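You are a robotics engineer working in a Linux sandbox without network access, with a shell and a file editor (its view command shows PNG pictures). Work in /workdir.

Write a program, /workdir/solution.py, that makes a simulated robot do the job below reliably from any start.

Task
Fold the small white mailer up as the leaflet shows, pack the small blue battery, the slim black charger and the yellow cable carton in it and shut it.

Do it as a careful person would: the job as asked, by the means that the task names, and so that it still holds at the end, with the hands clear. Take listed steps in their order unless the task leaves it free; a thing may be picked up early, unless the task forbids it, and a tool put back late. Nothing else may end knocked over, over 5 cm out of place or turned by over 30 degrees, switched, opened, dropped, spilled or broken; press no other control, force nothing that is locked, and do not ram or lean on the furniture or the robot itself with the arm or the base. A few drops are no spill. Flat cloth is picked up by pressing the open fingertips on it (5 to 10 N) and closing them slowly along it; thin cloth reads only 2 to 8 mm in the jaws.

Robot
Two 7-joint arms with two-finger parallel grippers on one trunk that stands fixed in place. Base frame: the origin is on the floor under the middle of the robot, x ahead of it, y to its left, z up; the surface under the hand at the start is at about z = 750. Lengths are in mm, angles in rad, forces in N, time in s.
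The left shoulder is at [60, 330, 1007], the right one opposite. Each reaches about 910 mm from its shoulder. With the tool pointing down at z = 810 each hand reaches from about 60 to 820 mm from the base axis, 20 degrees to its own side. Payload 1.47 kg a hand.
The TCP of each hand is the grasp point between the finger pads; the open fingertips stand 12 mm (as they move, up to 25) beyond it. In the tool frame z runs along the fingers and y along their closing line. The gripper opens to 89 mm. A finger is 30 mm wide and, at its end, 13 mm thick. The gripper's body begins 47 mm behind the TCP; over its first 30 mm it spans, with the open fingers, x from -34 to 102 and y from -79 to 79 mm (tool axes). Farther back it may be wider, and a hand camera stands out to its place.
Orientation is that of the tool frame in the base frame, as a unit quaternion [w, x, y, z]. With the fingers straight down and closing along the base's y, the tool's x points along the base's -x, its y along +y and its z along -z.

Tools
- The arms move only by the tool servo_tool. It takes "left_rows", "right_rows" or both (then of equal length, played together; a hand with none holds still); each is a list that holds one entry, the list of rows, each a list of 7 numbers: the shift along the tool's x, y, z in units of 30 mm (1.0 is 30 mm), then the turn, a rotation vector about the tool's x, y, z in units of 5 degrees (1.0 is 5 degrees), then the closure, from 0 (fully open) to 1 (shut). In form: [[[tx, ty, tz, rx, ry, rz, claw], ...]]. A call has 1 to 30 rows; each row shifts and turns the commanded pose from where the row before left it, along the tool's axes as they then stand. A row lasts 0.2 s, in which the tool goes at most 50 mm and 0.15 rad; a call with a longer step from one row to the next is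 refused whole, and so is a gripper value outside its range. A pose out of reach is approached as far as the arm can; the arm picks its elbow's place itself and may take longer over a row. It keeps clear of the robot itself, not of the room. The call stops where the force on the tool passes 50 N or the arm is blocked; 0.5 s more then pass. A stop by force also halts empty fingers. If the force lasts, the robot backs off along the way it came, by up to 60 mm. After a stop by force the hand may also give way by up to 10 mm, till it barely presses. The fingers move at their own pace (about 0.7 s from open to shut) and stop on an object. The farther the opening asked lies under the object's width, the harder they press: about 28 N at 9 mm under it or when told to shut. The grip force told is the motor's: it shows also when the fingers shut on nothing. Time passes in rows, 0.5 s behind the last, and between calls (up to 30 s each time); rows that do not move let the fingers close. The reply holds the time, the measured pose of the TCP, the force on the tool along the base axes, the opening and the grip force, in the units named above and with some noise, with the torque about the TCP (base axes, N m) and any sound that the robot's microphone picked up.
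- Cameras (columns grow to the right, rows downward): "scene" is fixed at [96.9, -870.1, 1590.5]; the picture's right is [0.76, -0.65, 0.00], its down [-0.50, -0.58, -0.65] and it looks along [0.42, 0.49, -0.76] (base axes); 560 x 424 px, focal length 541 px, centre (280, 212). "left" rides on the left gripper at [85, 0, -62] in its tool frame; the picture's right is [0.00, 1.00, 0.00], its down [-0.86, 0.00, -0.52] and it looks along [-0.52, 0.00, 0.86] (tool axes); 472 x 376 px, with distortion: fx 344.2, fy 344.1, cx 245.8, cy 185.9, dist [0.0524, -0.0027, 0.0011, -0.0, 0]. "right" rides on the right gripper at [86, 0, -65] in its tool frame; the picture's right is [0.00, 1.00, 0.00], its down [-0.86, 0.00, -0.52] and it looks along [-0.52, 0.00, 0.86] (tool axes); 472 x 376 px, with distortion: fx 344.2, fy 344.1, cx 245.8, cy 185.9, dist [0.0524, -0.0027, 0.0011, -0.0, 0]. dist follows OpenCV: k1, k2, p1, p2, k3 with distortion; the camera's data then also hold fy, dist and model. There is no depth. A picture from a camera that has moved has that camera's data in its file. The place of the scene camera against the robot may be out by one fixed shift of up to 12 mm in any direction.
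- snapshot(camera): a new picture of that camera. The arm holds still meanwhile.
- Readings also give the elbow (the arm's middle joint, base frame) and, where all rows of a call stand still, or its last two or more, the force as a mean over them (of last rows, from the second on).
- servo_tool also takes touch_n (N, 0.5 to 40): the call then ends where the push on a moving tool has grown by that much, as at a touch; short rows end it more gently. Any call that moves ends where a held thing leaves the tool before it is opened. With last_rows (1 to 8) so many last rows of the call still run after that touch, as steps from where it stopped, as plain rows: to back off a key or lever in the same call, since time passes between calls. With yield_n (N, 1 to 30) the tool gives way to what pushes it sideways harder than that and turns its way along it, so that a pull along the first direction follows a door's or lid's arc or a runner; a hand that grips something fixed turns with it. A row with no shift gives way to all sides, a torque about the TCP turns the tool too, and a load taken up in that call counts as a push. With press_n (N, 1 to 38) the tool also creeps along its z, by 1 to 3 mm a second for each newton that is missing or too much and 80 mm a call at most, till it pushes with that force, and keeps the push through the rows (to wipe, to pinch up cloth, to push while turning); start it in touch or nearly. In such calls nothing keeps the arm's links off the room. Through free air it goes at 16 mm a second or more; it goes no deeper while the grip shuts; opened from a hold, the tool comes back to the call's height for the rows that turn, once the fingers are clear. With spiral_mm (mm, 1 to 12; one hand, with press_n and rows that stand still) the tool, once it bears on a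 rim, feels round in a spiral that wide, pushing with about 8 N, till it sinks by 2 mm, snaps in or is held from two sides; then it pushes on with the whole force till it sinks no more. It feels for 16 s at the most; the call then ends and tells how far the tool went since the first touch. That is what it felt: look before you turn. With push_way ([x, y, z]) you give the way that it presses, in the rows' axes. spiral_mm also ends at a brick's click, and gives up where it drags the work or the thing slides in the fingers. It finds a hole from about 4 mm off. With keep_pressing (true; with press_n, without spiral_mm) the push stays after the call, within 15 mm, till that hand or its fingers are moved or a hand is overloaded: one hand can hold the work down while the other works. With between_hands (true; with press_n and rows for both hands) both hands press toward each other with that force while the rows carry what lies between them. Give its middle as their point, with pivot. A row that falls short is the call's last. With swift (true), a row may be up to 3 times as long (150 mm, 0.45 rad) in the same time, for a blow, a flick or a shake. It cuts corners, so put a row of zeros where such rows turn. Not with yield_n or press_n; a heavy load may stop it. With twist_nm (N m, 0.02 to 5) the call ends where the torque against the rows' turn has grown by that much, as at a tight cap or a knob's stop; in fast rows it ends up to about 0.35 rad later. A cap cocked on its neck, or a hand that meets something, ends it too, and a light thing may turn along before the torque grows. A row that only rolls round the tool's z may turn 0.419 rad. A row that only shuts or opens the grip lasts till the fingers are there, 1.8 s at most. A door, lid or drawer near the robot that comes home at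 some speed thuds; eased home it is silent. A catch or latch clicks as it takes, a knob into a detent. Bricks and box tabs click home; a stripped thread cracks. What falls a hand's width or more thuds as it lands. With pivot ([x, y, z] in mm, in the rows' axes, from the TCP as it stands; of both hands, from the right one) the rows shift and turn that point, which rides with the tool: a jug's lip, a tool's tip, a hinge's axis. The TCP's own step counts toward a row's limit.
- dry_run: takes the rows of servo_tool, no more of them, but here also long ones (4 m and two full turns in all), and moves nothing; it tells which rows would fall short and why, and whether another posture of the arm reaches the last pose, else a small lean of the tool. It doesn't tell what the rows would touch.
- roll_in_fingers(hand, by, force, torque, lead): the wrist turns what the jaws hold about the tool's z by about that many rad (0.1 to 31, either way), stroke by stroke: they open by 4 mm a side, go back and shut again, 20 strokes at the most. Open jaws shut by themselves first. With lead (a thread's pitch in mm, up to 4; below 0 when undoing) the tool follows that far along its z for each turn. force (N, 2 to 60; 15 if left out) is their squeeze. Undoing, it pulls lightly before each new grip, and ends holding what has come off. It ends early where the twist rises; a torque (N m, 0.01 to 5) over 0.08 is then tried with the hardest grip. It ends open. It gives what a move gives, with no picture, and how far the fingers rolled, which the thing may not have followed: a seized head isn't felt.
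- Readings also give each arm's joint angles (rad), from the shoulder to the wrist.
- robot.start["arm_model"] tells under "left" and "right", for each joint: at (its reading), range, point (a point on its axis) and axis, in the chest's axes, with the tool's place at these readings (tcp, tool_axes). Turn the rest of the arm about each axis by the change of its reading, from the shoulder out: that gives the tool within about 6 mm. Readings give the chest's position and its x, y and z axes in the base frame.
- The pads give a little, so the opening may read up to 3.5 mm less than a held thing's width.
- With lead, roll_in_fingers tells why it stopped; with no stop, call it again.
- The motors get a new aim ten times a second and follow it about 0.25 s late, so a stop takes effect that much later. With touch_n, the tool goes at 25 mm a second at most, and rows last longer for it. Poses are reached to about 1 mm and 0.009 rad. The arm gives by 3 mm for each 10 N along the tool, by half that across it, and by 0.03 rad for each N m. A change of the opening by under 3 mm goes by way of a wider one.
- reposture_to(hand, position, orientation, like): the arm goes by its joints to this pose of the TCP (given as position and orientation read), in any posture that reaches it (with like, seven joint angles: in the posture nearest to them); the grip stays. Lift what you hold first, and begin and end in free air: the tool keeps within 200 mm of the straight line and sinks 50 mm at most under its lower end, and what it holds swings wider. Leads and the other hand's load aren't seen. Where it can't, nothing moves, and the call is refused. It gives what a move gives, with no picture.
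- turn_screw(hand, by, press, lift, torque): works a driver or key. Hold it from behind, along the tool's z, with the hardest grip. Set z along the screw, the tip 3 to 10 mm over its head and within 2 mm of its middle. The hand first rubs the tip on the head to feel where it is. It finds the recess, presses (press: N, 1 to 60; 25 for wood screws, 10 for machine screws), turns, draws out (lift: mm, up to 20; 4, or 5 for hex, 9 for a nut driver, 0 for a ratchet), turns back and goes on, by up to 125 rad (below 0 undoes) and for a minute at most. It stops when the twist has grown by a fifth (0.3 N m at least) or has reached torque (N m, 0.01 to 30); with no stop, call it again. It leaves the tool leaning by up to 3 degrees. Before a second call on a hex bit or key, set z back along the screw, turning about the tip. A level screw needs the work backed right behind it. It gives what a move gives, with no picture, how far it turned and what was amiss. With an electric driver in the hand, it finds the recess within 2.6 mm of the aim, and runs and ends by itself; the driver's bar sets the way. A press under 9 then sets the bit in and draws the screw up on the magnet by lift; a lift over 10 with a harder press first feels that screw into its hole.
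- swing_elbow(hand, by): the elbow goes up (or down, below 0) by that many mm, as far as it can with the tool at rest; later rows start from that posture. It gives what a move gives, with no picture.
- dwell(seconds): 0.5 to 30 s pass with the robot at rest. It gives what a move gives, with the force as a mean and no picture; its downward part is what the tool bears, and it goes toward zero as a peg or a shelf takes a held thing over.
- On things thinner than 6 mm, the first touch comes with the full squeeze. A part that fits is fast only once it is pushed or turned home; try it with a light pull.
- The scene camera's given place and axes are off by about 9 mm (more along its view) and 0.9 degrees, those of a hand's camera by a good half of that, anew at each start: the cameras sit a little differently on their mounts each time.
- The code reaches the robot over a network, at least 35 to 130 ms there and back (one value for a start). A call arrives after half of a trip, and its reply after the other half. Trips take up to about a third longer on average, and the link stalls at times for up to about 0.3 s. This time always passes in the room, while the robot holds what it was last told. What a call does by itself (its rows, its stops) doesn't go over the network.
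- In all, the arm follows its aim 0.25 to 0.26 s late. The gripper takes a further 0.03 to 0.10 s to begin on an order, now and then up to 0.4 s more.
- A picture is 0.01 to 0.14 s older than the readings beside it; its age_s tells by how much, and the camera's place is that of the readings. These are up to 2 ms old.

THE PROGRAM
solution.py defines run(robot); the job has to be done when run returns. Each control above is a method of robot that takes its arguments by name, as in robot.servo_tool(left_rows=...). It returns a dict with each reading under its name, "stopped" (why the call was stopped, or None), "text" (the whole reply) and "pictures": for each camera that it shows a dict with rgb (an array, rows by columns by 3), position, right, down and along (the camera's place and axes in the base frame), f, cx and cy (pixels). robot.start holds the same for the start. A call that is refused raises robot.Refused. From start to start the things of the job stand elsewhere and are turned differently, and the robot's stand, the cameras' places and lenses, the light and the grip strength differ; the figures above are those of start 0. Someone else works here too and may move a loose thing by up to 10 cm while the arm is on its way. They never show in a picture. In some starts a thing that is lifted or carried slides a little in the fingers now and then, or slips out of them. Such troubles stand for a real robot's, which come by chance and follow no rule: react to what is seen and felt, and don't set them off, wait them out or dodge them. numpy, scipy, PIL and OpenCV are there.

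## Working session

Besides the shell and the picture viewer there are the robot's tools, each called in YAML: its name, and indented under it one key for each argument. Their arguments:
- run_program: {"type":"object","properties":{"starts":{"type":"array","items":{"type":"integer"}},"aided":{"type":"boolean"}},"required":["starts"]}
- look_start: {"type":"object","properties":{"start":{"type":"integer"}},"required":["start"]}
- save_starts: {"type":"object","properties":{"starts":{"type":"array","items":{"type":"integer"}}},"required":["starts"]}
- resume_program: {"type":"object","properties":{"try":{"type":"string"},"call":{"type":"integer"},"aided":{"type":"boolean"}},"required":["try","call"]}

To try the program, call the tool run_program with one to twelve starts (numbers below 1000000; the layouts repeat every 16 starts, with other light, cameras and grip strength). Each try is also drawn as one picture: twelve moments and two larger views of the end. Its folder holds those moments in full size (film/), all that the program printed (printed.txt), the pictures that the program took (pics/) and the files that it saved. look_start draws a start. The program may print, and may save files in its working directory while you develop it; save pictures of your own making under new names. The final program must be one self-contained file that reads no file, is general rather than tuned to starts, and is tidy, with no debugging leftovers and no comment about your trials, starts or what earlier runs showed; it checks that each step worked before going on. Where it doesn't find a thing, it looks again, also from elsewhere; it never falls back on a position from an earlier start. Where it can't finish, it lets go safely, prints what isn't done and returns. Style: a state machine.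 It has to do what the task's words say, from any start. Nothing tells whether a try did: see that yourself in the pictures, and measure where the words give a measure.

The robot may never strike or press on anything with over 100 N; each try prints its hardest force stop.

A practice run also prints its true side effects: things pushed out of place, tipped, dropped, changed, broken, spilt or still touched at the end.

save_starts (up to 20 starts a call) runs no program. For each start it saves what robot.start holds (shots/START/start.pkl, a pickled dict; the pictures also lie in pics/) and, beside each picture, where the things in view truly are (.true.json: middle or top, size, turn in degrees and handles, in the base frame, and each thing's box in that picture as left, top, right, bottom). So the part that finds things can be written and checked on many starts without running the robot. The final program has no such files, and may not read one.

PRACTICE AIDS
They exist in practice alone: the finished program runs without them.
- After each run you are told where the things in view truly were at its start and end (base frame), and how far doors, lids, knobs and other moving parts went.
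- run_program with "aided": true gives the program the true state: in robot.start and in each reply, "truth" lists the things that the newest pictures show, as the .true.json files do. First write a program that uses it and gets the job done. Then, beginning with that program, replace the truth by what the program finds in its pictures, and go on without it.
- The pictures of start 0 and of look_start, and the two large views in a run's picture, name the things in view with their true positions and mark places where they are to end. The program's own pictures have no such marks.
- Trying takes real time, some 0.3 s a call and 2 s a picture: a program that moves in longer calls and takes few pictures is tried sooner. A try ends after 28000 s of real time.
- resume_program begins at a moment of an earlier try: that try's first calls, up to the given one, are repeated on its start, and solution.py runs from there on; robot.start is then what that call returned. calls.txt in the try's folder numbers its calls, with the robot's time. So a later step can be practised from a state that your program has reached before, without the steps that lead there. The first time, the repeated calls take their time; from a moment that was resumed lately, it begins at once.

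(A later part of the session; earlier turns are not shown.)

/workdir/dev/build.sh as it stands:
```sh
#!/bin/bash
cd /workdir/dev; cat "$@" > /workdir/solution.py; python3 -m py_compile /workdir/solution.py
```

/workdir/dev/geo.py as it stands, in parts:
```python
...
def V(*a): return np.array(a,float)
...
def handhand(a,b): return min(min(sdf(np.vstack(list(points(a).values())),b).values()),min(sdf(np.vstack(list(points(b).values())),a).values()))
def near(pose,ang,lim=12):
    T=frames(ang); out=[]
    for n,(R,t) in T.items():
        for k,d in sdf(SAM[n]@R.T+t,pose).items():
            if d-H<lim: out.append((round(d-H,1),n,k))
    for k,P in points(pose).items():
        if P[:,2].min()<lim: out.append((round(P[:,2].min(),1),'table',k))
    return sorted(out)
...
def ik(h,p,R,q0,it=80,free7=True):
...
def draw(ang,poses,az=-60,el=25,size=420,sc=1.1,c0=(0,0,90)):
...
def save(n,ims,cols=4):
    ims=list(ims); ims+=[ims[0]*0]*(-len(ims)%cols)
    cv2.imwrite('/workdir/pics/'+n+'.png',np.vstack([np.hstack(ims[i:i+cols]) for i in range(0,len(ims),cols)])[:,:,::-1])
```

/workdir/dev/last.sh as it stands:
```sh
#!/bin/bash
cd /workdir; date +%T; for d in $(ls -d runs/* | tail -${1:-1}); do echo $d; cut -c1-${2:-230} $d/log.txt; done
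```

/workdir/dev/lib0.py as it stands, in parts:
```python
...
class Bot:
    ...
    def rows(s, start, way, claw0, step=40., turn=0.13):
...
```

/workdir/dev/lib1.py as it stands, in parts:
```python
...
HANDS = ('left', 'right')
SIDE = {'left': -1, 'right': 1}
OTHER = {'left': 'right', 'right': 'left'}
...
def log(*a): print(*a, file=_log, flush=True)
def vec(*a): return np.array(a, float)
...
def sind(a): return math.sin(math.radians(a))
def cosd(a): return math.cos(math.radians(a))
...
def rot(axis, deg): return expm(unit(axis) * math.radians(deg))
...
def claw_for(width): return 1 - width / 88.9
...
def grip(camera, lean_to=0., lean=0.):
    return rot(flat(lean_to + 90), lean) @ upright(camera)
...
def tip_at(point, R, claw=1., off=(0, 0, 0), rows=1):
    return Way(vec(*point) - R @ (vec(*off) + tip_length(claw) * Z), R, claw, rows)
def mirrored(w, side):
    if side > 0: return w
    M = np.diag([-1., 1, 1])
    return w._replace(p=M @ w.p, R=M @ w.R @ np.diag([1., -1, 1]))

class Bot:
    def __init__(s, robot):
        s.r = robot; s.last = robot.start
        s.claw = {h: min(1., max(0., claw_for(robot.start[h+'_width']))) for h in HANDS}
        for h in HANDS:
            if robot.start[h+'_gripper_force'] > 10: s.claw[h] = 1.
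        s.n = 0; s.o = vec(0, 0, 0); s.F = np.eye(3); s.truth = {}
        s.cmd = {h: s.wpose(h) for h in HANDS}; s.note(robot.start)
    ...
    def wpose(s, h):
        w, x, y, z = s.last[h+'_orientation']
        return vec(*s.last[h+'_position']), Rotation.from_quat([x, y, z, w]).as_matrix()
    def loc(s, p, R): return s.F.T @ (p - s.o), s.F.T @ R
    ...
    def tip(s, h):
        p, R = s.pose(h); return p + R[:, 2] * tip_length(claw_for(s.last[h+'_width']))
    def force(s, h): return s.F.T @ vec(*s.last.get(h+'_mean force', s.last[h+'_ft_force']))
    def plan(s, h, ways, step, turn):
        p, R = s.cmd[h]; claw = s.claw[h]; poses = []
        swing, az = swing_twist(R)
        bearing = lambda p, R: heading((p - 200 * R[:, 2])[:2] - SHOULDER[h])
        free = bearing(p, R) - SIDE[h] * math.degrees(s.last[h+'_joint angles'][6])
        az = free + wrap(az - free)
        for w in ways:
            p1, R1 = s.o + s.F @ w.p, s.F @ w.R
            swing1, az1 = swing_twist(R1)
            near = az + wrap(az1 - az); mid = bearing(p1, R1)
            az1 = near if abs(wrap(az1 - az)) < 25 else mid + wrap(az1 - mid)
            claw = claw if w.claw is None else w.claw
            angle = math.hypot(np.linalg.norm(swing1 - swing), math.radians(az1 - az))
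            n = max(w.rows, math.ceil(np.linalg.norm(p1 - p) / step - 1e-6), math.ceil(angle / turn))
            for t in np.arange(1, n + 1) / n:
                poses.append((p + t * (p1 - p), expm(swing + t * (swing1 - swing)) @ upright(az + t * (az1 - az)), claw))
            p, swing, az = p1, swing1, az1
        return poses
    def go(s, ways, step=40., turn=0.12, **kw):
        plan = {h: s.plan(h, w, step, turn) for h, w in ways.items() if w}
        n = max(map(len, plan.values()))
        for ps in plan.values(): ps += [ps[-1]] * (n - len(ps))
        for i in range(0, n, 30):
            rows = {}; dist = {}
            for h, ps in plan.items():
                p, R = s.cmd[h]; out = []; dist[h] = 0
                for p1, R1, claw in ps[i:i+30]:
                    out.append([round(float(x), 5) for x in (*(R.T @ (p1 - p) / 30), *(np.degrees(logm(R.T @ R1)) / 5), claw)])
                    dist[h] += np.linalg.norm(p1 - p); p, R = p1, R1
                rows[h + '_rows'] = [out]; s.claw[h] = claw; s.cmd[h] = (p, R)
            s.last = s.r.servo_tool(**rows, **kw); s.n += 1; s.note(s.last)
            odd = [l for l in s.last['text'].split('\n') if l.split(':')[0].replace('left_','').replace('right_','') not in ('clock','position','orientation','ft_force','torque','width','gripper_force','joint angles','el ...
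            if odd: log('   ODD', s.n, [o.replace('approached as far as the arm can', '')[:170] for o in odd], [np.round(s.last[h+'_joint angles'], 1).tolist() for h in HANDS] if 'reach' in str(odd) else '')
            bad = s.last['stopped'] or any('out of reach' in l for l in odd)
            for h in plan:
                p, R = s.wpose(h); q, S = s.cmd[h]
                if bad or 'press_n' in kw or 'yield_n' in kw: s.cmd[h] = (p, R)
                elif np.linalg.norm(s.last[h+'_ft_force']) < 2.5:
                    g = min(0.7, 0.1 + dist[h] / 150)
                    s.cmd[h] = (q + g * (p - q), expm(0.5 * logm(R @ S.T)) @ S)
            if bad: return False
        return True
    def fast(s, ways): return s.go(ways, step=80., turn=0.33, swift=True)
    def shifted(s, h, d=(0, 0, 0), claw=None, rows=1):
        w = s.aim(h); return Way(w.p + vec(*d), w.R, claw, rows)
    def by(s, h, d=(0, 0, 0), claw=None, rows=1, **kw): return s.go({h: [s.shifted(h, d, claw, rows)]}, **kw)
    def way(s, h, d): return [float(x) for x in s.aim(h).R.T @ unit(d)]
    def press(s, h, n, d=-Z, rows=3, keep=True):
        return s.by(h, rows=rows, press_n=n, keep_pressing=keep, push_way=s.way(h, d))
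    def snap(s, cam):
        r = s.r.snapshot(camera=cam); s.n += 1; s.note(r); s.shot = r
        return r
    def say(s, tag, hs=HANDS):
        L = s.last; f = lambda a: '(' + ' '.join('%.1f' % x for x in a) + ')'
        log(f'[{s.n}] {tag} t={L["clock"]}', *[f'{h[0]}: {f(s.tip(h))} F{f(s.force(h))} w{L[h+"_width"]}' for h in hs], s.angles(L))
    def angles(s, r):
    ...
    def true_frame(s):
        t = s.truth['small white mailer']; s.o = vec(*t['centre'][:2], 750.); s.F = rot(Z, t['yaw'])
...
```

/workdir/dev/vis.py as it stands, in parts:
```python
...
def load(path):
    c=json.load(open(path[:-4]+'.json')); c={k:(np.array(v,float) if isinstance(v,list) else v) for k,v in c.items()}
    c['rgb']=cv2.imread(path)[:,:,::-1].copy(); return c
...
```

run_program:
  starts: [8]
  aided: true

```text
start 8: the program ran to its end; ended at 21 s after 15 calls; force stops 0; side effects: none; picture: runs/016_start8/film.png
truly, at the start (base frame, mm): small white mailer middle [484.0, 35.0, 751.0], turned -89.0 degrees; small blue battery middle [651.0, 280.0, 759.0], turned -34.0 degrees; small white mailer inside top [488.0, 35.0, 753.0], turned -89.0 degrees; slim black charger middle [575.0, -246.0, 758.0], turned 107.0 degrees; yellow cable carton middle [587.0, -321.0, 758.0], turned -111.0 degrees; small white mailer left front ear middle [401.0, 141.0, 751.0], turned to -0.0 degrees (shut 90.0, open 0.0); small white mailer left outer wall middle [482.0, 155.0, 751.0], turned to -0.0 degrees (shut 90.0, open 0.0); small white mailer left wall top middle [482.0, 190.0, 751.0], turned to -0.0 degrees (shut 90.0, open 0.0); small white mailer left inner wall middle [481.0, 224.0, 751.0], turned to 0.0 degrees (shut 90.0, open 0.0); small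 white mailer front wall middle [401.0, 34.0, 751.0], turned to 0.0 degrees (shut 90.0, open 0.0); small white mailer left back ear middle [564.0, 143.0, 751.0], turned to 0.0 degrees (shut 90.0, open 0.0); small white mailer right inner wall middle [486.0, -154.0, 751.0], turned to 0.0 degrees (shut 90.0, open 0.0); small white mailer right wall top middle [485.0, -120.0, 751.0], turned to -0.0 degrees (shut 90.0, open 0.0); small white mailer back wall middle [567.0, 36.0, 751.0], turned to -0.0 degrees (shut 90.0, open 0.0); small white mailer right front ear middle [403.0, -74.0, 751.0], turned to -0.0 degrees (shut 90.0, open 0.0); small white mailer right outer wall middle [485.0, -85.0, 751.0], turned to -0.0 degrees (shut 90.0, open 0.0)
truly, at the end (base frame, mm): small white mailer middle [484.0, 35.0, 751.0], turned -89.0 degrees; small blue battery middle [651.0, 280.0, 759.0], turned -34.0 degrees; small white mailer inside top [488.0, 35.0, 753.0], turned -89.0 degrees; slim black charger middle [575.0, -246.0, 758.0], turned 107.0 degrees; yellow cable carton middle [587.0, -321.0, 758.0], turned -111.0 degrees; small white mailer back wall middle [567.0, 36.0, 751.0], turned to -0.0 degrees (shut 90.0, open 0.0); small white mailer right back ear middle [566.0, -72.0, 751.0], turned to 0.0 degrees (shut 90.0, open 0.0); small white mailer right outer wall middle [485.0, -85.0, 751.0], turned to -0.0 degrees (shut 90.0, open 0.0); small white mailer left outer wall middle [482.0, 155.0, 751.0], turned to -0.0 degrees (shut 90.0, open 0.0); small white mailer left front ear middle [401.0, 141.0, 751.0], turned to -0.0 degrees (shut 90.0, open 0.0); small white mailer left wall top middle [482.0, 190.0, 751.0], turned to -0.0 degrees (shut 90.0, open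 0.0); small white mailer right wall top middle [485.0, -120.0, 751.0], turned to -0.0 degrees (shut 90.0, open 0.0); small white mailer front wall middle [401.0, 34.0, 751.0], turned to 0.0 degrees (shut 90.0, open 0.0); small white mailer right lid wing middle [649.0, -63.0, 751.0], turned to 0.0 degrees (shut 90.0, open 0.0); small white mailer left back ear middle [564.0, 143.0, 751.0], turned to 0.0 degrees (shut 90.0, open 0.0); small white mailer lid middle [648.0, 37.0, 751.0], turned to -0.0 degrees (shut 90.0, open 0.0)
truly, parts that move: small white mailer left front ear turns from 90 (shut) to 0 (open) degrees: -0 at the start, -0 to -0 on the way, -0 at the end; small white mailer left outer wall turns from 90 (shut) to 0 (open) degrees: -0 at the start, -0 to -0 on the way, -0 at the end; small white mailer left wall top turns from 90 (shut) to 0 (open) degrees: -0 at the start, -0 to -0 on the way, -0 at the end; small white mailer left inner wall turns from 90 (shut) to 0 (open) degrees: 0 at the start, 0 to 0 on the way, 0 at the end; small white mailer front wall turns from 90 (shut) to 0 (open) degrees: 0 at the start, 0 to 0 on the way, 0 at the end; small white mailer left back ear turns from 90 (shut) to 0 (open) degrees: 0 at the start, 0 to 0 on the way, 0 at the end; small white mailer right inner wall turns from 90 (shut) to 0 (open) degrees: 0 at the start, 0 to 0 on the way, 0 at the end; small white mailer right wall top turns from 90 (shut) to 0 (open) degrees: -0 at the start, -0 to -0 on the way, -0 at the end
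```

```bash
cd /workdir; dev/last.sh 1 300
```

```text
08:39:43
runs/016_start8
   ODD 1 ['left hand out of reach, : row 4 (row 4: the arm would meet the other arm; short by 7.0 mm and 0.14 rad)', 'right hand out of reach, : row 4 (row 4: the arm would meet the other arm; short by 53.0 mm and 0.0 rad)'] [[0.7, -0.1, -0.3, 2.1, 0.1, 1.1, -1.6], [1.6, -0.0, -0.8, 2.3, -0.0, 0.8, 
[1] over t=1.6 l: (-73.9 -27.1 224.0) F(-0.3 0.5 0.7) w0.0 r: (62.8 -120.2 108.8) F(-0.3 -0.4 -0.7) w0.0  M=[0. 0. 1.] y-89 t0
   ODD 2 ['left hand out of reach, : row 1 (row 1: the arm would meet the other arm; short by 4.0 mm and 0.07 rad)', 'right hand out of reach, : row 1 (row 1: the arm would meet the other arm; short by 27.0 mm and 0.0 rad)', 'stopped in row 2 (left hand): the arm was blocked (arm near the other arm)
[3] touch t=4.2 l: (-74.3 -27.2 210.7) F(0.4 0.1 0.0) w0.0  M=[0. 0. 1.] y-89 t0
[4] press t=5.4 l: (-74.1 -27.1 192.3) F(0.4 0.1 -0.2) w0.0  M=[0. 0. 1.] y-89 t0
[5] table t=7.4 r: (63.3 -119.6 98.9) F(0.5 0.2 1.1) w0.0  M=[0. 0. 1.] y-89 t0
[6] push t=8.9 l: (-74.5 -27.6 178.0) F(-0.2 -0.1 -0.1) w0.0 r: (64.0 -91.5 98.6) F(-0.2 0.1 -0.2) w0.0  M=[0. 0. 1.] y-89 t0
[7] N13 up t=10.5 l: (-74.8 -27.0 178.9) F(-1.3 0.9 1.7) w0.0 r: (64.1 -57.1 122.8) F(1.1 -0.1 -1.1) w0.0  M=[0. 0. 1.] y-89 t0
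[8] N13 up t=12.3 l: (-74.4 -27.3 177.9) F(-0.3 -0.2 -0.1) w0.0 r: (63.6 -4.2 134.6) F(-0.4 0.1 0.4) w0.0  M=[0. 0. 1.] y-89 t0
[9] off t=13.3 r: (63.2 -27.5 148.3) F(-0.4 0.6 -0.8) w0.0  M=[0. 0. 1.] y-89 t0
   ODD 10 ['right hand out of reach, : row 2 (row 2: the arm would meet the other arm; short by 13.0 mm and 0.0 rad)'] [[0.7, -0.1, -0.3, 2.2, 0.1, 0.9, -1.6], [1.4, 0.2, -0.8, 2.1, 0.2, 0.9, -2.6]]
[11] table t=15.0 r: (55.3 -61.6 124.4) F(3.8 2.9 -0.8) w0.0  M=[0. 0. 1.] y-89 t0
[12] push t=16.6 l: (-74.3 -27.5 177.9) F(-2.0 -0.0 0.3) w0.0 r: (52.5 -35.0 124.6) F(1.7 0.2 -0.3) w0.0  M=[0. 0. 1.] y-89 t0
[13] N17 up t=18.2 l: (-74.2 -27.5 177.8) F(1.0 -0.4 -0.1) w0.0 r: (52.3 3.4 149.3) F(-0.1 0.0 -0.4) w0.0  M=[0. 0. 1.] y-89 t0
[14] N17 up t=20.1 l: (-74.2 -27.5 177.8) F(-0.6 0.0 -0.2) w0.0 r: (53.3 65.2 154.3) F(1.0 -0.3 -0.1) w0.0  M=[0. 0. 1.] y-89 t0
[15] off t=21.1 r: (52.3 40.6 166.3) F(1.0 0.1 -0.5) w0.0  M=[0. 0. 1.] y-89 t0
```

```bash
cd /workdir; cat > dev/mock.py <<'E'
"""kinematic replay of solution.py: clearances per call. usage: mock.py [start] [first call shown]"""
import sys,os,pickle,importlib.util; sys.path.insert(0,'/workdir/dev')
import numpy as np, geo
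from geo import *
os.makedirs('/tmp/mock',exist_ok=True); os.chdir('/tmp/mock')
sp=importlib.util.spec_from_file_location('sol','/workdir/solution.py'); sol=importlib.util.module_from_spec(sp); sp.loader.exec_module(sol)
HS=('left','right')
class Fake:
    mock=True
    class Refused(Exception): pass
    def __init__(s,n):
        s.start=pickle.load(open(f'/workdir/shots/{n}/start.pkl','rb')); s.rec=[]; s.t=0
        s.start['truth']=[dict(name='small white mailer',centre=[430,30,751],yaw=-90,tilt=0)]
        s.P={h:(V(*s.start[h+'_position']),Rot.from_quat(np.roll(s.start[h+'_orientation'],-1)).as_matrix(),0.) for h in HS}
        s.q={h:np.array(s.start[h+'_joint angles']) for h in HS}
    def reply(s):
        r=dict(text='',stopped=None,clock=round(s.t,1),pictures={})
        for h in HS:
            p,R,c=s.P[h]; r.update({h+'_position':p,h+'_orientation':np.roll(Rot.from_matrix(R).as_quat(),1),h+'_width':88.9*(1-c),h+'_ft_force':[0,0,0],h+'_torque':[0,0,0],h+'_gripper_force':0,h+'_joint angles':s.q[h]})
        return r
    def snapshot(s,camera): return s.reply()
    def dwell(s,seconds): return s.reply()
    def servo_tool(s,left_rows=None,right_rows=None,**kw):
        b=sol.BOT; rows=dict(left=left_rows,right=right_rows); n=len((left_rows or right_rows)[0]); seq=[]
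        for i in range(n):
            info={}; hit=False
            for h in HS:
                if not rows[h]: continue
                w=rows[h][0][i]; p,R,c=s.P[h]
                lim=3 if kw.get('swift') else 1
                assert 30*np.linalg.norm(w[:3])<=50*lim and np.radians(5*np.linalg.norm(w[3:6]))<=.15*lim,('row too long',w)
                s.P[h]=(p+R@V(*w[:3])*30,R@Rot.from_rotvec(np.radians(V(*w[3:6])*5)).as_matrix(),w[6])
                q,e=ik(h,*s.P[h][:2],s.q[h],it=25); q[6]=s.q[h][6]+(q[6]-s.q[h][6]+np.pi)%(2*np.pi)-np.pi; s.q[h]=q; info[h]=(q.copy(),e)
                if 'touch_n' in kw: hit|=bool(near(b.loc(*s.P[h][:2])+(w[6],),b.card,0))
            seq.append((dict(s.P),info))
            if hit: break
        s.t+=.2*len(seq)+.6
        s.rec.append(dict(seq=seq,o=b.o.copy(),F=b.F.copy(),card=dict(b.card),tag=b.tag,t=s.t)); return s.reply()
def report(f,first=0,lim=5):
    for k,c in enumerate(f.rec):
        if k+1<first: continue
        nx=f.rec[min(k+1,len(f.rec)-1)]; hh=999; worst={}; j7={}; err=0; n=len(c['seq']); j4=9
        for i,(P,info) in enumerate(c['seq']):
            t=(i+1)/n; ang={a:c['card'].get(a,0)*(1-t)+nx['card'].get(a,0)*t for a in {*c['card'],*nx['card']}}
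            L={h:(c['F'].T@(P[h][0]-c['o']),c['F'].T@P[h][1],P[h][2]) for h in HS}
            if np.linalg.norm(L['left'][0]-L['right'][0])<330: hh=min(hh,handhand(L['left'],L['right']))
            for h in HS:
                if h not in info and ang==c['card']: continue
                for d,a,g in near(L[h],ang,lim):
                    key=h[0]+':'+a+'/'+g.rstrip('0123456789+-'); worst[key]=min(worst.get(key,99),d)
            for h,(q,e) in info.items():
                j7[h[0]]=max(j7.get(h[0],0),round(np.degrees(q[6])),key=abs); err=max(err,e); j4=min(j4,q[3])
        print(k+1,c['tag'],'t%.0f'%c['t'],'hh%.0f'%hh if hh<60 else '',*['%sj7=%d'%x for x in j7.items() if abs(x[1])>140],'REACH%.0f'%err if err>2 else '','j4=%.1f'%j4 if j4<.7 else '',*['%s%.0f'%x for x in sorted(worst.items(),key=lambda x:x[1])[:6]])
def pics(f,calls,az=-60,el=25):
    ims=[]
    for k in calls:
        c=f.rec[k-1]; P=c['seq'][-1][0]; nx=f.rec[min(k,len(f.rec)-1)]
        ims.append(draw(nx['card'],[(c['F'].T@(P[h][0]-c['o']),c['F'].T@P[h][1],P[h][2]) for h in HS],az,el)); cv2.putText(ims[-1],str(k),(5,20),0,.7,(255,255,0),2)
    save('a',ims,min(4,len(ims)))
if __name__=='__main__':
    f=Fake(8); sol.run(f); report(f,int(sys.argv[1]) if len(sys.argv)>1 else 0)
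    if len(sys.argv)>2: pics(f,eval(sys.argv[2]),*map(float,sys.argv[3:]))
E
python3 - <<'E'
s=open('/workdir/dev/lib1.py').read()
s=s.replace("s.r = robot; s.last = robot.start\n","global BOT; BOT = s\n        s.r = robot; s.last = robot.start; s.card = {}; s.tag = ''; s.mock = hasattr(robot, 'mock')\n")
s=s.replace("            if bad: return False\n","            if bad and 'touch_n' not in kw: raise RuntimeError('stopped')\n            if bad: return False\n")
s=s.replace("def say(s, tag, hs=HANDS):\n","def say(s, tag, hs=HANDS):\n        if s.mock: s.r.rec[-1]['tag'] = tag\n")
open('/workdir/dev/lib1.py','w').write(s)
E
cat > dev/e7.py <<'E'
def arc(a): return vec(0, 62.7 * (1 - cosd(a)), 62.7 * sind(a))
def stage1(b):
    lift = 'right'; hold = OTHER[lift]; side = SIDE[lift]
    m = lambda w: mirrored(w, side)
    RH = grip(180, 180, 25); P = grip(270)
    b.fast({hold: [m(tip_at((-90, 40, 150), RH)), m(tip_at((15, 20, 30), RH))], lift: [m(tip_at((160, -134, 150), P))]})
    b.go({hold: [m(tip_at((15, 20, 14), RH))], lift: [m(tip_at((28, -134, 30), P)), m(tip_at((28, -134, 5), P))]})
    b.by(hold, (0, 0, -12), step=2, touch_n=3); b.say('touch', [hold])
    b.press(hold, 25); b.say('press', [hold])
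    for N in (13, 17):
        if N > 13: b.go({lift: [m(tip_at((28, -134, 80), P)), m(tip_at((28, -134, 4), P))]})
        b.by(lift, (0, 0, -10), step=1.5, touch_n=2); b.say('table', [lift])
        b.by(lift, rows=5, press_n=N, keep_pressing=True, push_way=b.way(lift, Y)); b.say('push')
        for a0, angles, wa in ((0, (3, 8, 14, 21, 28), 10), (28, (35, 42, 49, 56, 63, 70), 45)):
            b.go({lift: [b.shifted(lift, arc(a) - arc(a0)) for a in angles]}, press_n=N, keep_pressing=True, push_way=b.way(lift, (0, cosd(wa), -sind(wa)))); b.say(f'N{N} up')
            b.card['fw'] = angles[-1]
        b.by(lift, (0, -25, 15), rows=2); b.say('off', [lift]); b.card['fw'] = 54
        if b.mock: break
        b.true_frame()
        if b.truth['small white mailer front wall']['now'] > 25: break
    else: raise RuntimeError('no lift')
    P = grip(0)
    b.fast({hold: [b.shifted(hold, (-20 * side, 0, 40)), m(tip_at((-230, 0, 150), RH))], lift: [b.shifted(lift, (40 * side, -10, 40), 1., 3)]})
    h = lift
    def jaw(w, z, tilt=0, rows=1, u=55):
        R = rot(-X, tilt); t = tip_at((u, -51.6 - (w - 2.8) / 2 if w else -51.6, z), P, claw_for(w), rows=rows); c = vec(0, -51.6, 1.4)
        return m(t._replace(p=c + R @ (t.p - c), R=R @ t.R))
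    b.fast({h: [jaw(65, 90)]})
    b.go({h: [jaw(65, 12)]}); b.say('straddle', [h])
    b.go({h: [jaw(w, 10) for w in (55, 45, 35, 25, 15, 7, 0, 0, 0)]}); b.say('pinch', [h]); b.card['fw'] = 90
    b.snap('scene')
    for t in (8, 16, 22):
        b.go({h: [jaw(0, 10, t, 2)]}); b.say(f'tilt {t}', [h])
        b.go({h: [jaw(0, 10, 0, 3)]}); b.say('back', [h])
        b.by(h, claw=claw_for(40), rows=2); b.say('open', [h])
        b.by(h, claw=1., rows=2)
    b.by(h, claw=claw_for(12), rows=2)
    b.by(h, (0, 0, -15), step=2, touch_n=3); b.say('deep', [h])
    b.by(h, claw=1., rows=3); b.say('deep shut', [h])
    b.by(h, (0, 0, 40), rows=3); b.say('lifted', [h])
    b.snap('scene')
    b.by(h, (0, 0, -40), rows=3); b.say('down', [h])
def run(robot):
    b = Bot(robot); b.true_frame()
    try: stage1(b)
    except RuntimeError as e: log('ABORT', e)
E
dev/build.sh lib1.py e7.py; time python3 dev/mock.py 0 | head -16
```

```text
1  t4  rj7=-150  
2  t6 hh32   r:fw/pad4
3 touch t7 hh32   l:base/pad-0 l:table/pad2
4 press t8 hh34   l:base/pad-0 l:table/pad2
5 table t10 hh32   r:table/pad-1 r:fw/pad3
6 push t11 hh32   r:table/pad-1 r:fw/pad3
7 N13 up t13 hh33   l:base/pad-0 l:table/pad2 r:table/pad3 r:fw/pad3
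8 N13 up t15 hh12   l:base/pad-0 l:table/pad2 r:fw/pad3
9 off t16 hh23   l:base/pad-0 l:table/pad2
10  t17 hh43  
11  t21   
12 straddle t22   
13 pinch t24    r:fw/link-8 r:fw/back-8 r:fw/heel-6 r:fw/pad-6
14 tilt 8 t25    r:fw/link-8 r:fw/back-8 r:fw/heel-6 r:fw/pad-5
15 back t27    r:fw/back-6 r:fw/pad-5 r:fw/link-5 r:fw/heel-4
16 open t28   
real	0m20.486s
user	0m19.075s
sys	0m0.277s
```

```bash
cd /workdir; sed -i 's/(15, 20, /(5, 22, /g' dev/e7.py; dev/build.sh lib1.py e7.py
```

```text
(no output)
```

run_program:
  starts: [8]
  aided: true

```text
start 8: the program crashed; ended at 9 s after 3 calls; force stops 0; side effects: spares mailer is still touched; picture: runs/017_start8/film.png
truly, at the start (base frame, mm): small white mailer middle [484.0, 35.0, 751.0], turned -89.0 degrees; small blue battery middle [651.0, 280.0, 759.0], turned -34.0 degrees; small white mailer inside top [488.0, 35.0, 753.0], turned -89.0 degrees; slim black charger middle [575.0, -246.0, 758.0], turned 107.0 degrees; yellow cable carton middle [587.0, -321.0, 758.0], turned -111.0 degrees; small white mailer left front ear middle [401.0, 141.0, 751.0], turned to -0.0 degrees (shut 90.0, open 0.0); small white mailer left outer wall middle [482.0, 155.0, 751.0], turned to -0.0 degrees (shut 90.0, open 0.0); small white mailer left wall top middle [482.0, 190.0, 751.0], turned to -0.0 degrees (shut 90.0, open 0.0); small white mailer left inner wall middle [481.0, 224.0, 751.0], turned to 0.0 degrees (shut 90.0, open 0.0); small white mailer front wall middle [401.0, 34.0, 751.0], turned to 0.0 degrees (shut 90.0, open 0.0); small white mailer left back ear middle [564.0, 143.0, 751.0], turned to 0.0 degrees (shut 90.0, open 0.0); small white mailer right inner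 wall middle [486.0, -154.0, 751.0], turned to 0.0 degrees (shut 90.0, open 0.0); small white mailer right wall top middle [485.0, -120.0, 751.0], turned to -0.0 degrees (shut 90.0, open 0.0); small white mailer back wall middle [567.0, 36.0, 751.0], turned to -0.0 degrees (shut 90.0, open 0.0); small white mailer right front ear middle [403.0, -74.0, 751.0], turned to -0.0 degrees (shut 90.0, open 0.0); small white mailer right outer wall middle [485.0, -85.0, 751.0], turned to -0.0 degrees (shut 90.0, open 0.0)
truly, at the end (base frame, mm): small white mailer middle [484.0, 35.0, 751.0], turned -89.0 degrees; small blue battery middle [651.0, 280.0, 759.0], turned -34.0 degrees; small white mailer inside top [488.0, 35.0, 753.0], turned -89.0 degrees; slim black charger middle [575.0, -246.0, 758.0], turned 107.0 degrees; yellow cable carton middle [587.0, -321.0, 758.0], turned -111.0 degrees; small white mailer front wall middle [401.0, 34.0, 752.0], turned to 0.0 degrees (shut 90.0, open 0.0); small white mailer back wall middle [567.0, 36.0, 752.0], turned to 0.0 degrees (shut 90.0, open 0.0); small white mailer right front ear middle [403.0, -74.0, 752.0], turned to 0.0 degrees (shut 90.0, open 0.0); small white mailer left outer wall middle [482.0, 155.0, 752.0], turned to 0.0 degrees (shut 90.0, open 0.0); small white mailer left back ear middle [564.0, 143.0, 752.0], turned to 0.0 degrees (shut 90.0, open 0.0); small white mailer right outer wall middle [485.0, -85.0, 752.0], turned to 0.0 degrees (shut 90.0, open 0.0); small white mailer right back ear middle [566.0, -72.0, 752.0], turned to 0.0 degrees (shut 90.0, open 0.0); small white mailer lid middle [648.0, 37.0, 752.0], turned to -0.0 degrees (shut 90.0, open 0.0); small white mailer left front ear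 middle [401.0, 141.0, 752.0], turned to 0.0 degrees (shut 90.0, open 0.0); small white mailer left wall top middle [482.0, 190.0, 752.0], turned to -0.0 degrees (shut 90.0, open 0.0); small white mailer right wall top middle [485.0, -120.0, 752.0], turned to -0.0 degrees (shut 90.0, open 0.0)
truly, parts that move: small white mailer left front ear turns from 90 (shut) to 0 (open) degrees: -0 at the start, -0 to -0 on the way, 0 at the end; small white mailer left outer wall turns from 90 (shut) to 0 (open) degrees: -0 at the start, -0 to -0 on the way, 0 at the end; small white mailer left wall top turns from 90 (shut) to 0 (open) degrees: -0 at the start, -0 to -0 on the way, -0 at the end; small white mailer left inner wall turns from 90 (shut) to 0 (open) degrees: 0 at the start, 0 to 0 on the way, 0 at the end; small white mailer front wall turns from 90 (shut) to 0 (open) degrees: 0 at the start, 0 to 0 on the way, 0 at the end; small white mailer left back ear turns from 90 (shut) to 0 (open) degrees: 0 at the start, 0 to 0 on the way, 0 at the end; small white mailer right inner wall turns from 90 (shut) to 0 (open) degrees: 0 at the start, 0 to 0 on the way, 0 at the end; small white mailer right wall top turns from 90 (shut) to 0 (open) degrees: -0 at the start, -0 to -0 on the way, -0 at the end
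Traceback (most recent call last):
  File "solution.py", line 182, in run
    try: stage1(b)
         ~~~~~~^^^
  File "solution.py", line 145, in stage1
    b.by(hold, (0, 0, -12), step=2, touch_n=3); b.say('touch', [hold])
                                                ~~~~~^^^^^^^^^^^^^^^^^
  File "solution.py", line 119, in say
    if s.mock: s.r.rec[-1]['tag'] = tag
               ~~~~~~~^^^^
TypeError: 'function' object is not subscriptable
```

```bash
cd /workdir; dev/last.sh 1 300
```

```text
08:43:01
runs/017_start8
```

```bash
cd /workdir; sed -i "s/hasattr(robot, 'mock')/type(robot).__name__ == 'Fake'/" dev/lib1.py; dev/build.sh lib1.py e7.py
```

```text
(no output)
```

run_program:
  starts: [8]
  aided: true

```text
start 8: the program ran to its end; ended at 14 s after 7 calls; force stops 1, the hardest at 50 N; side effects: spares mailer is still touched; picture: runs/018_start8/film.png
truly, at the start (base frame, mm): small white mailer middle [484.0, 35.0, 751.0], turned -89.0 degrees; small blue battery middle [651.0, 280.0, 759.0], turned -34.0 degrees; small white mailer inside top [488.0, 35.0, 753.0], turned -89.0 degrees; slim black charger middle [575.0, -246.0, 758.0], turned 107.0 degrees; yellow cable carton middle [587.0, -321.0, 758.0], turned -111.0 degrees; small white mailer left front ear middle [401.0, 141.0, 751.0], turned to -0.0 degrees (shut 90.0, open 0.0); small white mailer left outer wall middle [482.0, 155.0, 751.0], turned to -0.0 degrees (shut 90.0, open 0.0); small white mailer left wall top middle [482.0, 190.0, 751.0], turned to -0.0 degrees (shut 90.0, open 0.0); small white mailer left inner wall middle [481.0, 224.0, 751.0], turned to 0.0 degrees (shut 90.0, open 0.0); small white mailer front wall middle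 [401.0, 34.0, 751.0], turned to 0.0 degrees (shut 90.0, open 0.0); small white mailer left back ear middle [564.0, 143.0, 751.0], turned to 0.0 degrees (shut 90.0, open 0.0); small white mailer right inner wall middle [486.0, -154.0, 751.0], turned to 0.0 degrees (shut 90.0, open 0.0); small white mailer right wall top middle [485.0, -120.0, 751.0], turned to -0.0 degrees (shut 90.0, open 0.0); small white mailer back wall middle [567.0, 36.0, 751.0], turned to -0.0 degrees (shut 90.0, open 0.0); small white mailer right front ear middle [403.0, -74.0, 751.0], turned to -0.0 degrees (shut 90.0, open 0.0); small white mailer right outer wall middle [485.0, -85.0, 751.0], turned to -0.0 degrees (shut 90.0, open 0.0)
truly, at the end (base frame, mm): small white mailer middle [494.0, 33.0, 751.0], turned -88.0 degrees; small blue battery middle [651.0, 280.0, 759.0], turned -34.0 degrees; small white mailer inside top [498.0, 33.0, 753.0], turned -88.0 degrees; slim black charger middle [575.0, -246.0, 758.0], turned 107.0 degrees; yellow cable carton middle [587.0, -321.0, 758.0], turned -111.0 degrees; small white mailer front wall middle [411.0, 31.0, 752.0], turned to 0.0 degrees (shut 90.0, open 0.0); small white mailer back wall middle [577.0, 36.0, 751.0], turned to 0.0 degrees (shut 90.0, open 0.0); small white mailer right front ear middle [416.0, -77.0, 752.0], turned to 0.1 degrees (shut 90.0, open 0.0); small white mailer left outer wall middle [490.0, 153.0, 752.0], turned to 0.4 degrees (shut 90.0, open 0.0); small white mailer left back ear middle [572.0, 143.0, 752.0], turned to 0.0 degrees (shut 90.0, open 0.0); small white mailer right outer wall middle [498.0, -87.0, 752.0], turned to 0.2 degrees (shut 90.0, open 0.0); small white mailer right back ear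 middle [579.0, -72.0, 752.0], turned to 0.3 degrees (shut 90.0, open 0.0); small white mailer left front ear middle [409.0, 138.0, 752.0], turned to 0.0 degrees (shut 90.0, open 0.0); small white mailer lid middle [658.0, 38.0, 752.0], turned to 0.0 degrees (shut 90.0, open 0.0); small white mailer left wall top middle [489.0, 188.0, 752.0], turned to -0.0 degrees (shut 90.0, open 0.0); small white mailer right wall top middle [499.0, -122.0, 752.0], turned to -0.0 degrees (shut 90.0, open 0.0)
truly, parts that move: small white mailer left front ear turns from 90 (shut) to 0 (open) degrees: -0 at the start, -0 to -0 on the way, 0 at the end; small white mailer left outer wall turns from 90 (shut) to 0 (open) degrees: -0 at the start, -0 to 0.4 on the way, 0.4 at the end; small white mailer left wall top turns from 90 (shut) to 0 (open) degrees: -0 at the start, -0 to -0 on the way, -0 at the end; small white mailer left inner wall turns from 90 (shut) to 0 (open) degrees: 0 at the start, 0 to 0 on the way, 0 at the end; small white mailer front wall turns from 90 (shut) to 0 (open) degrees: 0 at the start, 0 to 0 on the way, 0 at the end; small white mailer left back ear turns from 90 (shut) to 0 (open) degrees: 0 at the start, 0 to 0 on the way, 0 at the end; small white mailer right inner wall turns from 90 (shut) to 0 (open) degrees: 0 at the start, 0 to 0 on the way, 0 at the end; small white mailer right wall top turns from 90 (shut) to 0 (open) degrees: -0 at the start, -0 to -0 on the way, -0 at the end
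```

```bash
cd /workdir; dev/last.sh 1 300
```

```text
08:45:10
runs/018_start8
[3] touch t=7.4 l: (3.5 22.6 9.3) F(0.1 1.0 0.4) w0.0  M=[0. 0. 1.] y-89 t0
[4] press t=8.6 l: (4.3 24.5 8.7) F(-3.3 -6.1 16.8) w0.0  M=[1. 1. 1.] y-89 t0
[5] table t=10.6 r: (27.3 -138.1 0.0) F(-0.2 0.4 0.0) w0.0  M=[1. 1. 1.] y-89 t0
[6] push t=12.2 l: (4.5 27.9 8.9) F(-3.4 -5.0 23.7) w0.0 r: (28.2 -124.3 0.1) F(1.3 -6.0 3.2) w0.0  M=[1. 5. 1.] y-89 t0
   ODD 7 ['stopped in row 4 (left hand): the force on the tool passed its limit at 50 N (the readings are from after the stop); the commanded pose is now the measured one'] 
ABORT stopped
```

```bash
cd /workdir; cat > dev/e9.py <<'E'
def run(robot):
    b = Bot(robot); b.true_frame(); hold, lift = 'left', 'right'; P = grip(270)
    def say(t):
        L = b.last; log(t, *[f"{h[0]}: {np.round(b.tip(h),1)} F{np.round(b.force(h),1)} T{np.round(b.F.T @ vec(*L[h+'_torque']),2)}" for h in HANDS], b.angles(L))
    for RH, mode in ((grip(180, 180, 25), 'keep'), (grip(180, 180, 25), 'rows'), (grip(90, 135, 20), 'keep'), (grip(90, 135, 20), 'rows')):
        try:
            b.true_frame(); log(mode)
            b.fast({hold: [tip_at((-90, 40, 150), RH), tip_at((-5, 22, 30), RH)], lift: [tip_at((160, -134, 150), P)]})
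            b.go({hold: [tip_at((-5, 22, 14), RH)], lift: [tip_at((28, -134, 30), P), tip_at((28, -133, 4), P)]})
            b.by(hold, (0, 0, -12), step=2, touch_n=3)
            b.by(lift, (0, 0, -10), step=1.5, touch_n=2)
            if mode == 'keep': b.press(hold, 22)
            else: b.by(hold, (0, 0, -6), rows=3)
            say('  held')
            for k in range(7):
                w = {lift: [b.shifted(lift, (0, 1.8, 0), rows=2), b.shifted(lift, (0, 1.8, 0), rows=2)]}
                if mode == 'rows': w[hold] = [b.shifted(hold)]
                b.go(w); say(f'  {k}')
        except RuntimeError: pass
        b.fast({h: [b.shifted(h, (0, -10, 0)), b.shifted(h, (SIDE[h] * 60, -10, 80))] for h in HANDS})
E
dev/build.sh lib1.py e9.py
```

```text
(no output)
```

run_program:
  starts: [8]
  aided: true

```text
start 8: the program ran to its end; ended at 79 s after 52 calls; force stops 0; side effects: none; picture: runs/019_start8/film.png
truly, at the start (base frame, mm): small white mailer middle [484.0, 35.0, 751.0], turned -89.0 degrees; small blue battery middle [651.0, 280.0, 759.0], turned -34.0 degrees; small white mailer inside top [488.0, 35.0, 753.0], turned -89.0 degrees; slim black charger middle [575.0, -246.0, 758.0], turned 107.0 degrees; yellow cable carton middle [587.0, -321.0, 758.0], turned -111.0 degrees; small white mailer left front ear middle [401.0, 141.0, 751.0], turned to -0.0 degrees (shut 90.0, open 0.0); small white mailer left outer wall middle [482.0, 155.0, 751.0], turned to -0.0 degrees (shut 90.0, open 0.0); small white mailer left wall top middle [482.0, 190.0, 751.0], turned to -0.0 degrees (shut 90.0, open 0.0); small white mailer left inner wall middle [481.0, 224.0, 751.0], turned to 0.0 degrees (shut 90.0, open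 0.0); small white mailer front wall middle [401.0, 34.0, 751.0], turned to 0.0 degrees (shut 90.0, open 0.0); small white mailer left back ear middle [564.0, 143.0, 751.0], turned to 0.0 degrees (shut 90.0, open 0.0); small white mailer right inner wall middle [486.0, -154.0, 751.0], turned to 0.0 degrees (shut 90.0, open 0.0); small white mailer right wall top middle [485.0, -120.0, 751.0], turned to -0.0 degrees (shut 90.0, open 0.0); small white mailer back wall middle [567.0, 36.0, 751.0], turned to -0.0 degrees (shut 90.0, open 0.0); small white mailer right front ear middle [403.0, -74.0, 751.0], turned to -0.0 degrees (shut 90.0, open 0.0); small white mailer right outer wall middle [485.0, -85.0, 751.0], turned to -0.0 degrees (shut 90.0, open 0.0)
truly, at the end (base frame, mm): small white mailer middle [480.0, 37.0, 752.0], turned -89.0 degrees; small blue battery middle [651.0, 280.0, 759.0], turned -34.0 degrees; small white mailer inside top [484.0, 37.0, 753.0], turned -89.0 degrees; slim black charger middle [575.0, -246.0, 758.0], turned 107.0 degrees; yellow cable carton middle [587.0, -321.0, 758.0], turned -111.0 degrees; small white mailer right front ear middle [402.0, -72.0, 752.0], turned to 0.0 degrees (shut 90.0, open 0.0); small white mailer left outer wall middle [477.0, 157.0, 752.0], turned to 0.1 degrees (shut 90.0, open 0.0); small white mailer left back ear middle [559.0, 147.0, 752.0], turned to 0.0 degrees (shut 90.0, open 0.0); small white mailer left wall top middle [477.0, 192.0, 752.0], turned to 0.0 degrees (shut 90.0, open 0.0); small white mailer back wall middle [564.0, 39.0, 752.0], turned to 0.0 degrees (shut 90.0, open 0.0); small white mailer front wall middle [398.0, 35.0, 752.0], turned to 0.1 degrees (shut 90.0, open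 0.0); small white mailer left front ear middle [396.0, 143.0, 752.0], turned to 0.1 degrees (shut 90.0, open 0.0); small white mailer left inner wall middle [476.0, 226.0, 752.0], turned to -0.0 degrees (shut 90.0, open 0.0); small white mailer right outer wall middle [483.0, -83.0, 752.0], turned to 0.0 degrees (shut 90.0, open 0.0); small white mailer right wall top middle [484.0, -118.0, 752.0], turned to -0.0 degrees (shut 90.0, open 0.0); small white mailer left lid wing middle [642.0, 141.0, 752.0], turned to 0.1 degrees (shut 90.0, open 0.0)
truly, parts that move: small white mailer left front ear turns from 90 (shut) to 0 (open) degrees: -0 at the start, -0 to 0.1 on the way, 0.1 at the end; small white mailer left outer wall turns from 90 (shut) to 0 (open) degrees: -0 at the start, -0 to 0.1 on the way, 0.1 at the end; small white mailer left wall top turns from 90 (shut) to 0 (open) degrees: -0 at the start, -0 to -0 on the way, 0 at the end; small white mailer left inner wall turns from 90 (shut) to 0 (open) degrees: 0 at the start, 0 to 0 on the way, -0 at the end; small white mailer front wall turns from 90 (shut) to 0 (open) degrees: 0 at the start, 0 to 0.1 on the way, 0.1 at the end; small white mailer left back ear turns from 90 (shut) to 0 (open) degrees: 0 at the start, 0 to 0 on the way, 0 at the end; small white mailer right inner wall turns from 90 (shut) to 0 (open) degrees: 0 at the start, 0 to 0 on the way, 0 at the end; small white mailer right wall top turns from 90 (shut) to 0 (open) degrees: -0 at the start, -0 to -0 on the way, -0 at the end
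```

```bash
cd /workdir; dev/last.sh 1 300 | tr -s ' '
```

```text
08:50:46
runs/019_start8
keep
 held l: [-6. 24.3 8.7] F[-2.4 -5. 15.5] T[-0.19 0.15 -0.01] r: [ 27.4 -136.3 0.2] F[0.2 0.1 0.2] T[-0.02 -0.01 -0.01] M=[1. 1. 1.] y-89 t0
 0 l: [-6. 24.4 8.7] F[-3.8 -7.3 23.5] T[-0.19 0.15 0.01] r: [ 26.5 -134.6 0.3] F[ 0.3 0.1 -0.3] T[ 0. 0.01 -0.01] M=[1. 1. 1.] y-89 t0
 1 l: [-6. 24.4 8.7] F[-3.8 -7.3 23.1] T[-0.17 0.19 0.04] r: [ 2.59e+01 -1.33e+02 1.00e-01] F[ 1.1 -0.7 2.2] T[-0.08 -0.02 0.02] M=[1. 1. 1.] y-89 t0
 2 l: [-5.9 24.5 8.7] F[-3.8 -7.1 23.3] T[-0.19 0.18 0.04] r: [ 26.2 -130.9 0. ] F[-0.2 0. 0.1] T[-0.01 0. 0.03] M=[1. 1. 1.] y-89 t0
 3 l: [-5.9 24.5 8.7] F[-3.5 -6.9 23.2] T[-0.21 0.15 0.02] r: [ 25.9 -129.8 -0.2] F[ 0.2 -1.6 3.1] T[-0.07 0. 0.02] M=[1. 1. 1.] y-89 t0
 4 l: [-5.9 24.6 8.7] F[-3.8 -6.5 22.8] T[-0.19 0.19 0.02] r: [ 2.560e+01 -1.282e+02 -1.000e-01] F[ 1.1 -3.2 3.6] T[-0.04 -0.07 -0.05] M=[1. 1. 1.] y-89 t0
 5 l: [-5.8 24.8 8.7] F[-3.5 -5.7 22.4] T[-0.19 0.16 0.03] r: [ 25.7 -127.8 0. ] F[-0.5 -5. 3.3] T[-0.07 0. -0.02] M=[1. 2. 1.] y-89 t0
 6 l: [-5.5 25.8 8.6] F[-2.5 -4.2 21.4] T[-0.1 0.12 -0.01] r: [ 26.1 -126.9 0. ] F[ 1.1 -7.7 5.2] T[-0.11 -0.05 -0.05] M=[1. 3. 1.] y-89 t0
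rows
 held l: [-3. 22. 8.9] F[-1.7 -2.4 11.1] T[-0.11 0.1 -0.01] r: [ 3.080e+01 -1.347e+02 1.000e-01] F[-0.9 0.3 1. ] T[ 0.01 -0. 0.03] M=[0. 0. 1.] y-89 t0
 0 l: [-3. 22. 8.9] F[-2.2 -2.4 9.5] T[-0.06 0.12 0.02] r: [ 30.6 -133.3 0.2] F[ 0.2 0.2 -0.2] T[ 0.03 -0. -0.01] M=[0. 0. 1.] y-89 t0
 1 l: [-2.9 22. 8.9] F[-2.2 -2.7 9.2] T[-0.09 0.08 0. ] r: [ 30.7 -131.7 0.2] F[-0. -0.2 -0.1] T[ 0.01 -0. 0. ] M=[0. 0. 1.] y-89 t0
 2 l: [-2.9 22.1 8.9] F[-2.5 -2.5 9.2] T[-0.07 0.09 -0.02] r: [ 30.6 -129.8 0. ] F[-0.1 -0.1 0.2] T[ 0.02 0.02 -0.02] M=[0. 0. 1.] y-89 t0
 3 l: [-2.9 22.3 8.9] F[-1.9 -2. 8.6] T[-0.08 0.07 0.03] r: [ 30.5 -128.8 -0.2] F[ 1.1 -2.5 3.2] T[-0. -0.02 -0.07] M=[1. 1. 1.] y-89 t0
 4 l: [-2.5 22.8 9. ] F[-1.4 -0.5 8.1] T[-0.03 0.06 0.02] r: [ 30.9 -128. 0. ] F[ 0.8 -3.9 1.8] T[-0.03 -0.05 -0.04] M=[1. 1. 1.] y-89 t0
 5 l: [-2.5 23.3 9.1] F[-0.8 0.1 7.4] T[-0.03 0.08 0.01] r: [ 3.190e+01 -1.262e+02 -1.000e-01] F[ 0.4 -3.7 1.4] T[-0.07 0.01 0.02] M=[1. 3. 1.] y-89 t0
 6 l: [-3. 24.1 9.1] F[-0.8 1.1 7.1] T[ 0.04 0.07 -0.02] r: [ 31.3 -125.1 0. ] F[ 2.4 -7.3 5.6] T[-0.08 -0.05 -0.02] M=[1. 4. 1.] y-89 t0
keep
 held l: [-3.2 23.9 6.1] F[-2.9 -5.2 15.1] T[-0.04 0.08 0. ] r: [ 26.5 -133.4 0.2] F[0.1 0.1 0.4] T[0. 0. 0.] M=[1. 2. 1.] y-89 t0
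 0 l: [-3.2 23.9 6. ] F[-4.3 -6.8 22.3] T[0. 0.06 0.01] r: [ 26.3 -132.2 0.3] F[ 0.7 -1.5 2.4] T[-0. -0.02 -0.01] M=[1. 2. 1.] y-89 t0
 1 l: [-3.2 23.9 6. ] F[-4.2 -6.5 22.2] T[0.03 0.05 0.02] r: [ 2.610e+01 -1.314e+02 -1.000e-01] F[ 0.5 -1.6 2.4] T[ 0.01 -0. 0. ] M=[1. 2. 1.] y-89 t0
 2 l: [-3.1 24. 6. ] F[-4.1 -6.6 21.8] T[ 0.01 0.06 -0.02] r: [ 2.650e+01 -1.279e+02 1.000e-01] F[-0.3 0.1 0.1] T[-0.01 0.03 -0.01] M=[1. 2. 1.] y-89 t0
 3 l: [-3.1 24.2 6. ] F[-4. -6.4 21.6] T[0.02 0.05 0.02] r: [ 2.680e+01 -1.269e+02 -1.000e-01] F[ 0. -2.1 2. ] T[-0.08 0. 0.02] M=[2. 2. 1.] y-89 t0
 4 l: [-3.2 24.9 6. ] F[-4. -5.5 21.5] T[ 0.04 0.03 -0.01] r: [ 26.8 -126.4 0. ] F[ 0.7 -5.1 4.1] T[-0.05 0.02 0.01] M=[2. 3. 1.] y-89 t0
 5 l: [-2.7 25.8 6.1] F[-3.1 -4.2 20.5] T[0.06 0.03 0.04] r: [ 27.1 -125.4 0.2] F[ 0.8 -7.4 5. ] T[-0.07 0.01 0.01] M=[2. 4. 1.] y-89 t0
 6 l: [-2.6 26.4 6. ] F[-2.7 -3.3 21.2] T[0.16 0.02 0.01] r: [ 2.720e+01 -1.249e+02 -1.000e-01] F[ 1. -8. 5.4] T[-0.12 0.01 -0.01] M=[2. 4. 1.] y-89 t0
rows
 held l: [-3.6 21.7 6.9] F[-1.4 -4.1 8.6] T[-0.02 0.05 0.05] r: [ 28.6 -135.3 0. ] F[-0.1 0. -0.1] T[ 0.03 -0. -0.02] M=[0. 1. 1.] y-89 t0
 0 l: [-3.6 21.7 6.9] F[-2.1 -3.1 8.6] T[0.03 0.05 0.06] r: [ 2.940e+01 -1.342e+02 1.000e-01] F[-0.4 -0.9 2.3] T[-0.05 0. 0. ] M=[0. 1. 1.] y-89 t0
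 1 l: [-3.6 21.8 6.9] F[-1.4 -3.1 8.6] T[-0.02 0.05 -0.01] r: [ 29.7 -132.3 0. ] F[-0.1 -0.1 -0.3] T[0. 0.01 0. ] M=[0. 1. 1.] y-89 t0
 2 l: [-3.5 21.8 6.9] F[-1.6 -3. 8.4] T[0.03 0.05 0.03] r: [ 2.94e+01 -1.31e+02 -1.00e-01] F[ 1. -1.5 3.1] T[-0.06 -0.05 0.01] M=[0. 1. 1.] y-89 t0
 3 l: [-3.5 21.9 6.9] F[-1.1 -3.2 8.7] T[-0.02 0.04 0.02] r: [ 29.5 -129. -0. ] F[ 0.6 -2.1 3.9] T[-0.08 0.03 0.01] M=[0. 1. 1.] y-89 t0
 4 l: [-3.3 22.4 6.9] F[-1. -1.9 7.8] T[ 0.02 -0.01 0.03] r: [ 30.1 -127.4 -0.2] F[-0.2 -1.8 0.7] T[-0.06 -0.01 0.02] M=[1. 2. 1.] y-89 t0
 5 l: [-3.5 23.5 6.7] F[-0.5 0.2 7.1] T[ 0.07 0.05 -0.01] r: [ 29.7 -125.9 -0.2] F[ 0.8 -3.9 1.2] T[-0.07 0.03 0.02] M=[0. 3. 1.] y-89 t0
 6 l: [-3.4 24.5 6.9] F[-0.5 1.4 6.4] T[0.05 0.02 0.02] r: [ 2.940e+01 -1.247e+02 -1.000e-01] F[ 1.2 -4.3 0.5] T[-0.08 -0.07 0. ] M=[0. 4. 1.] y-89 t0
```

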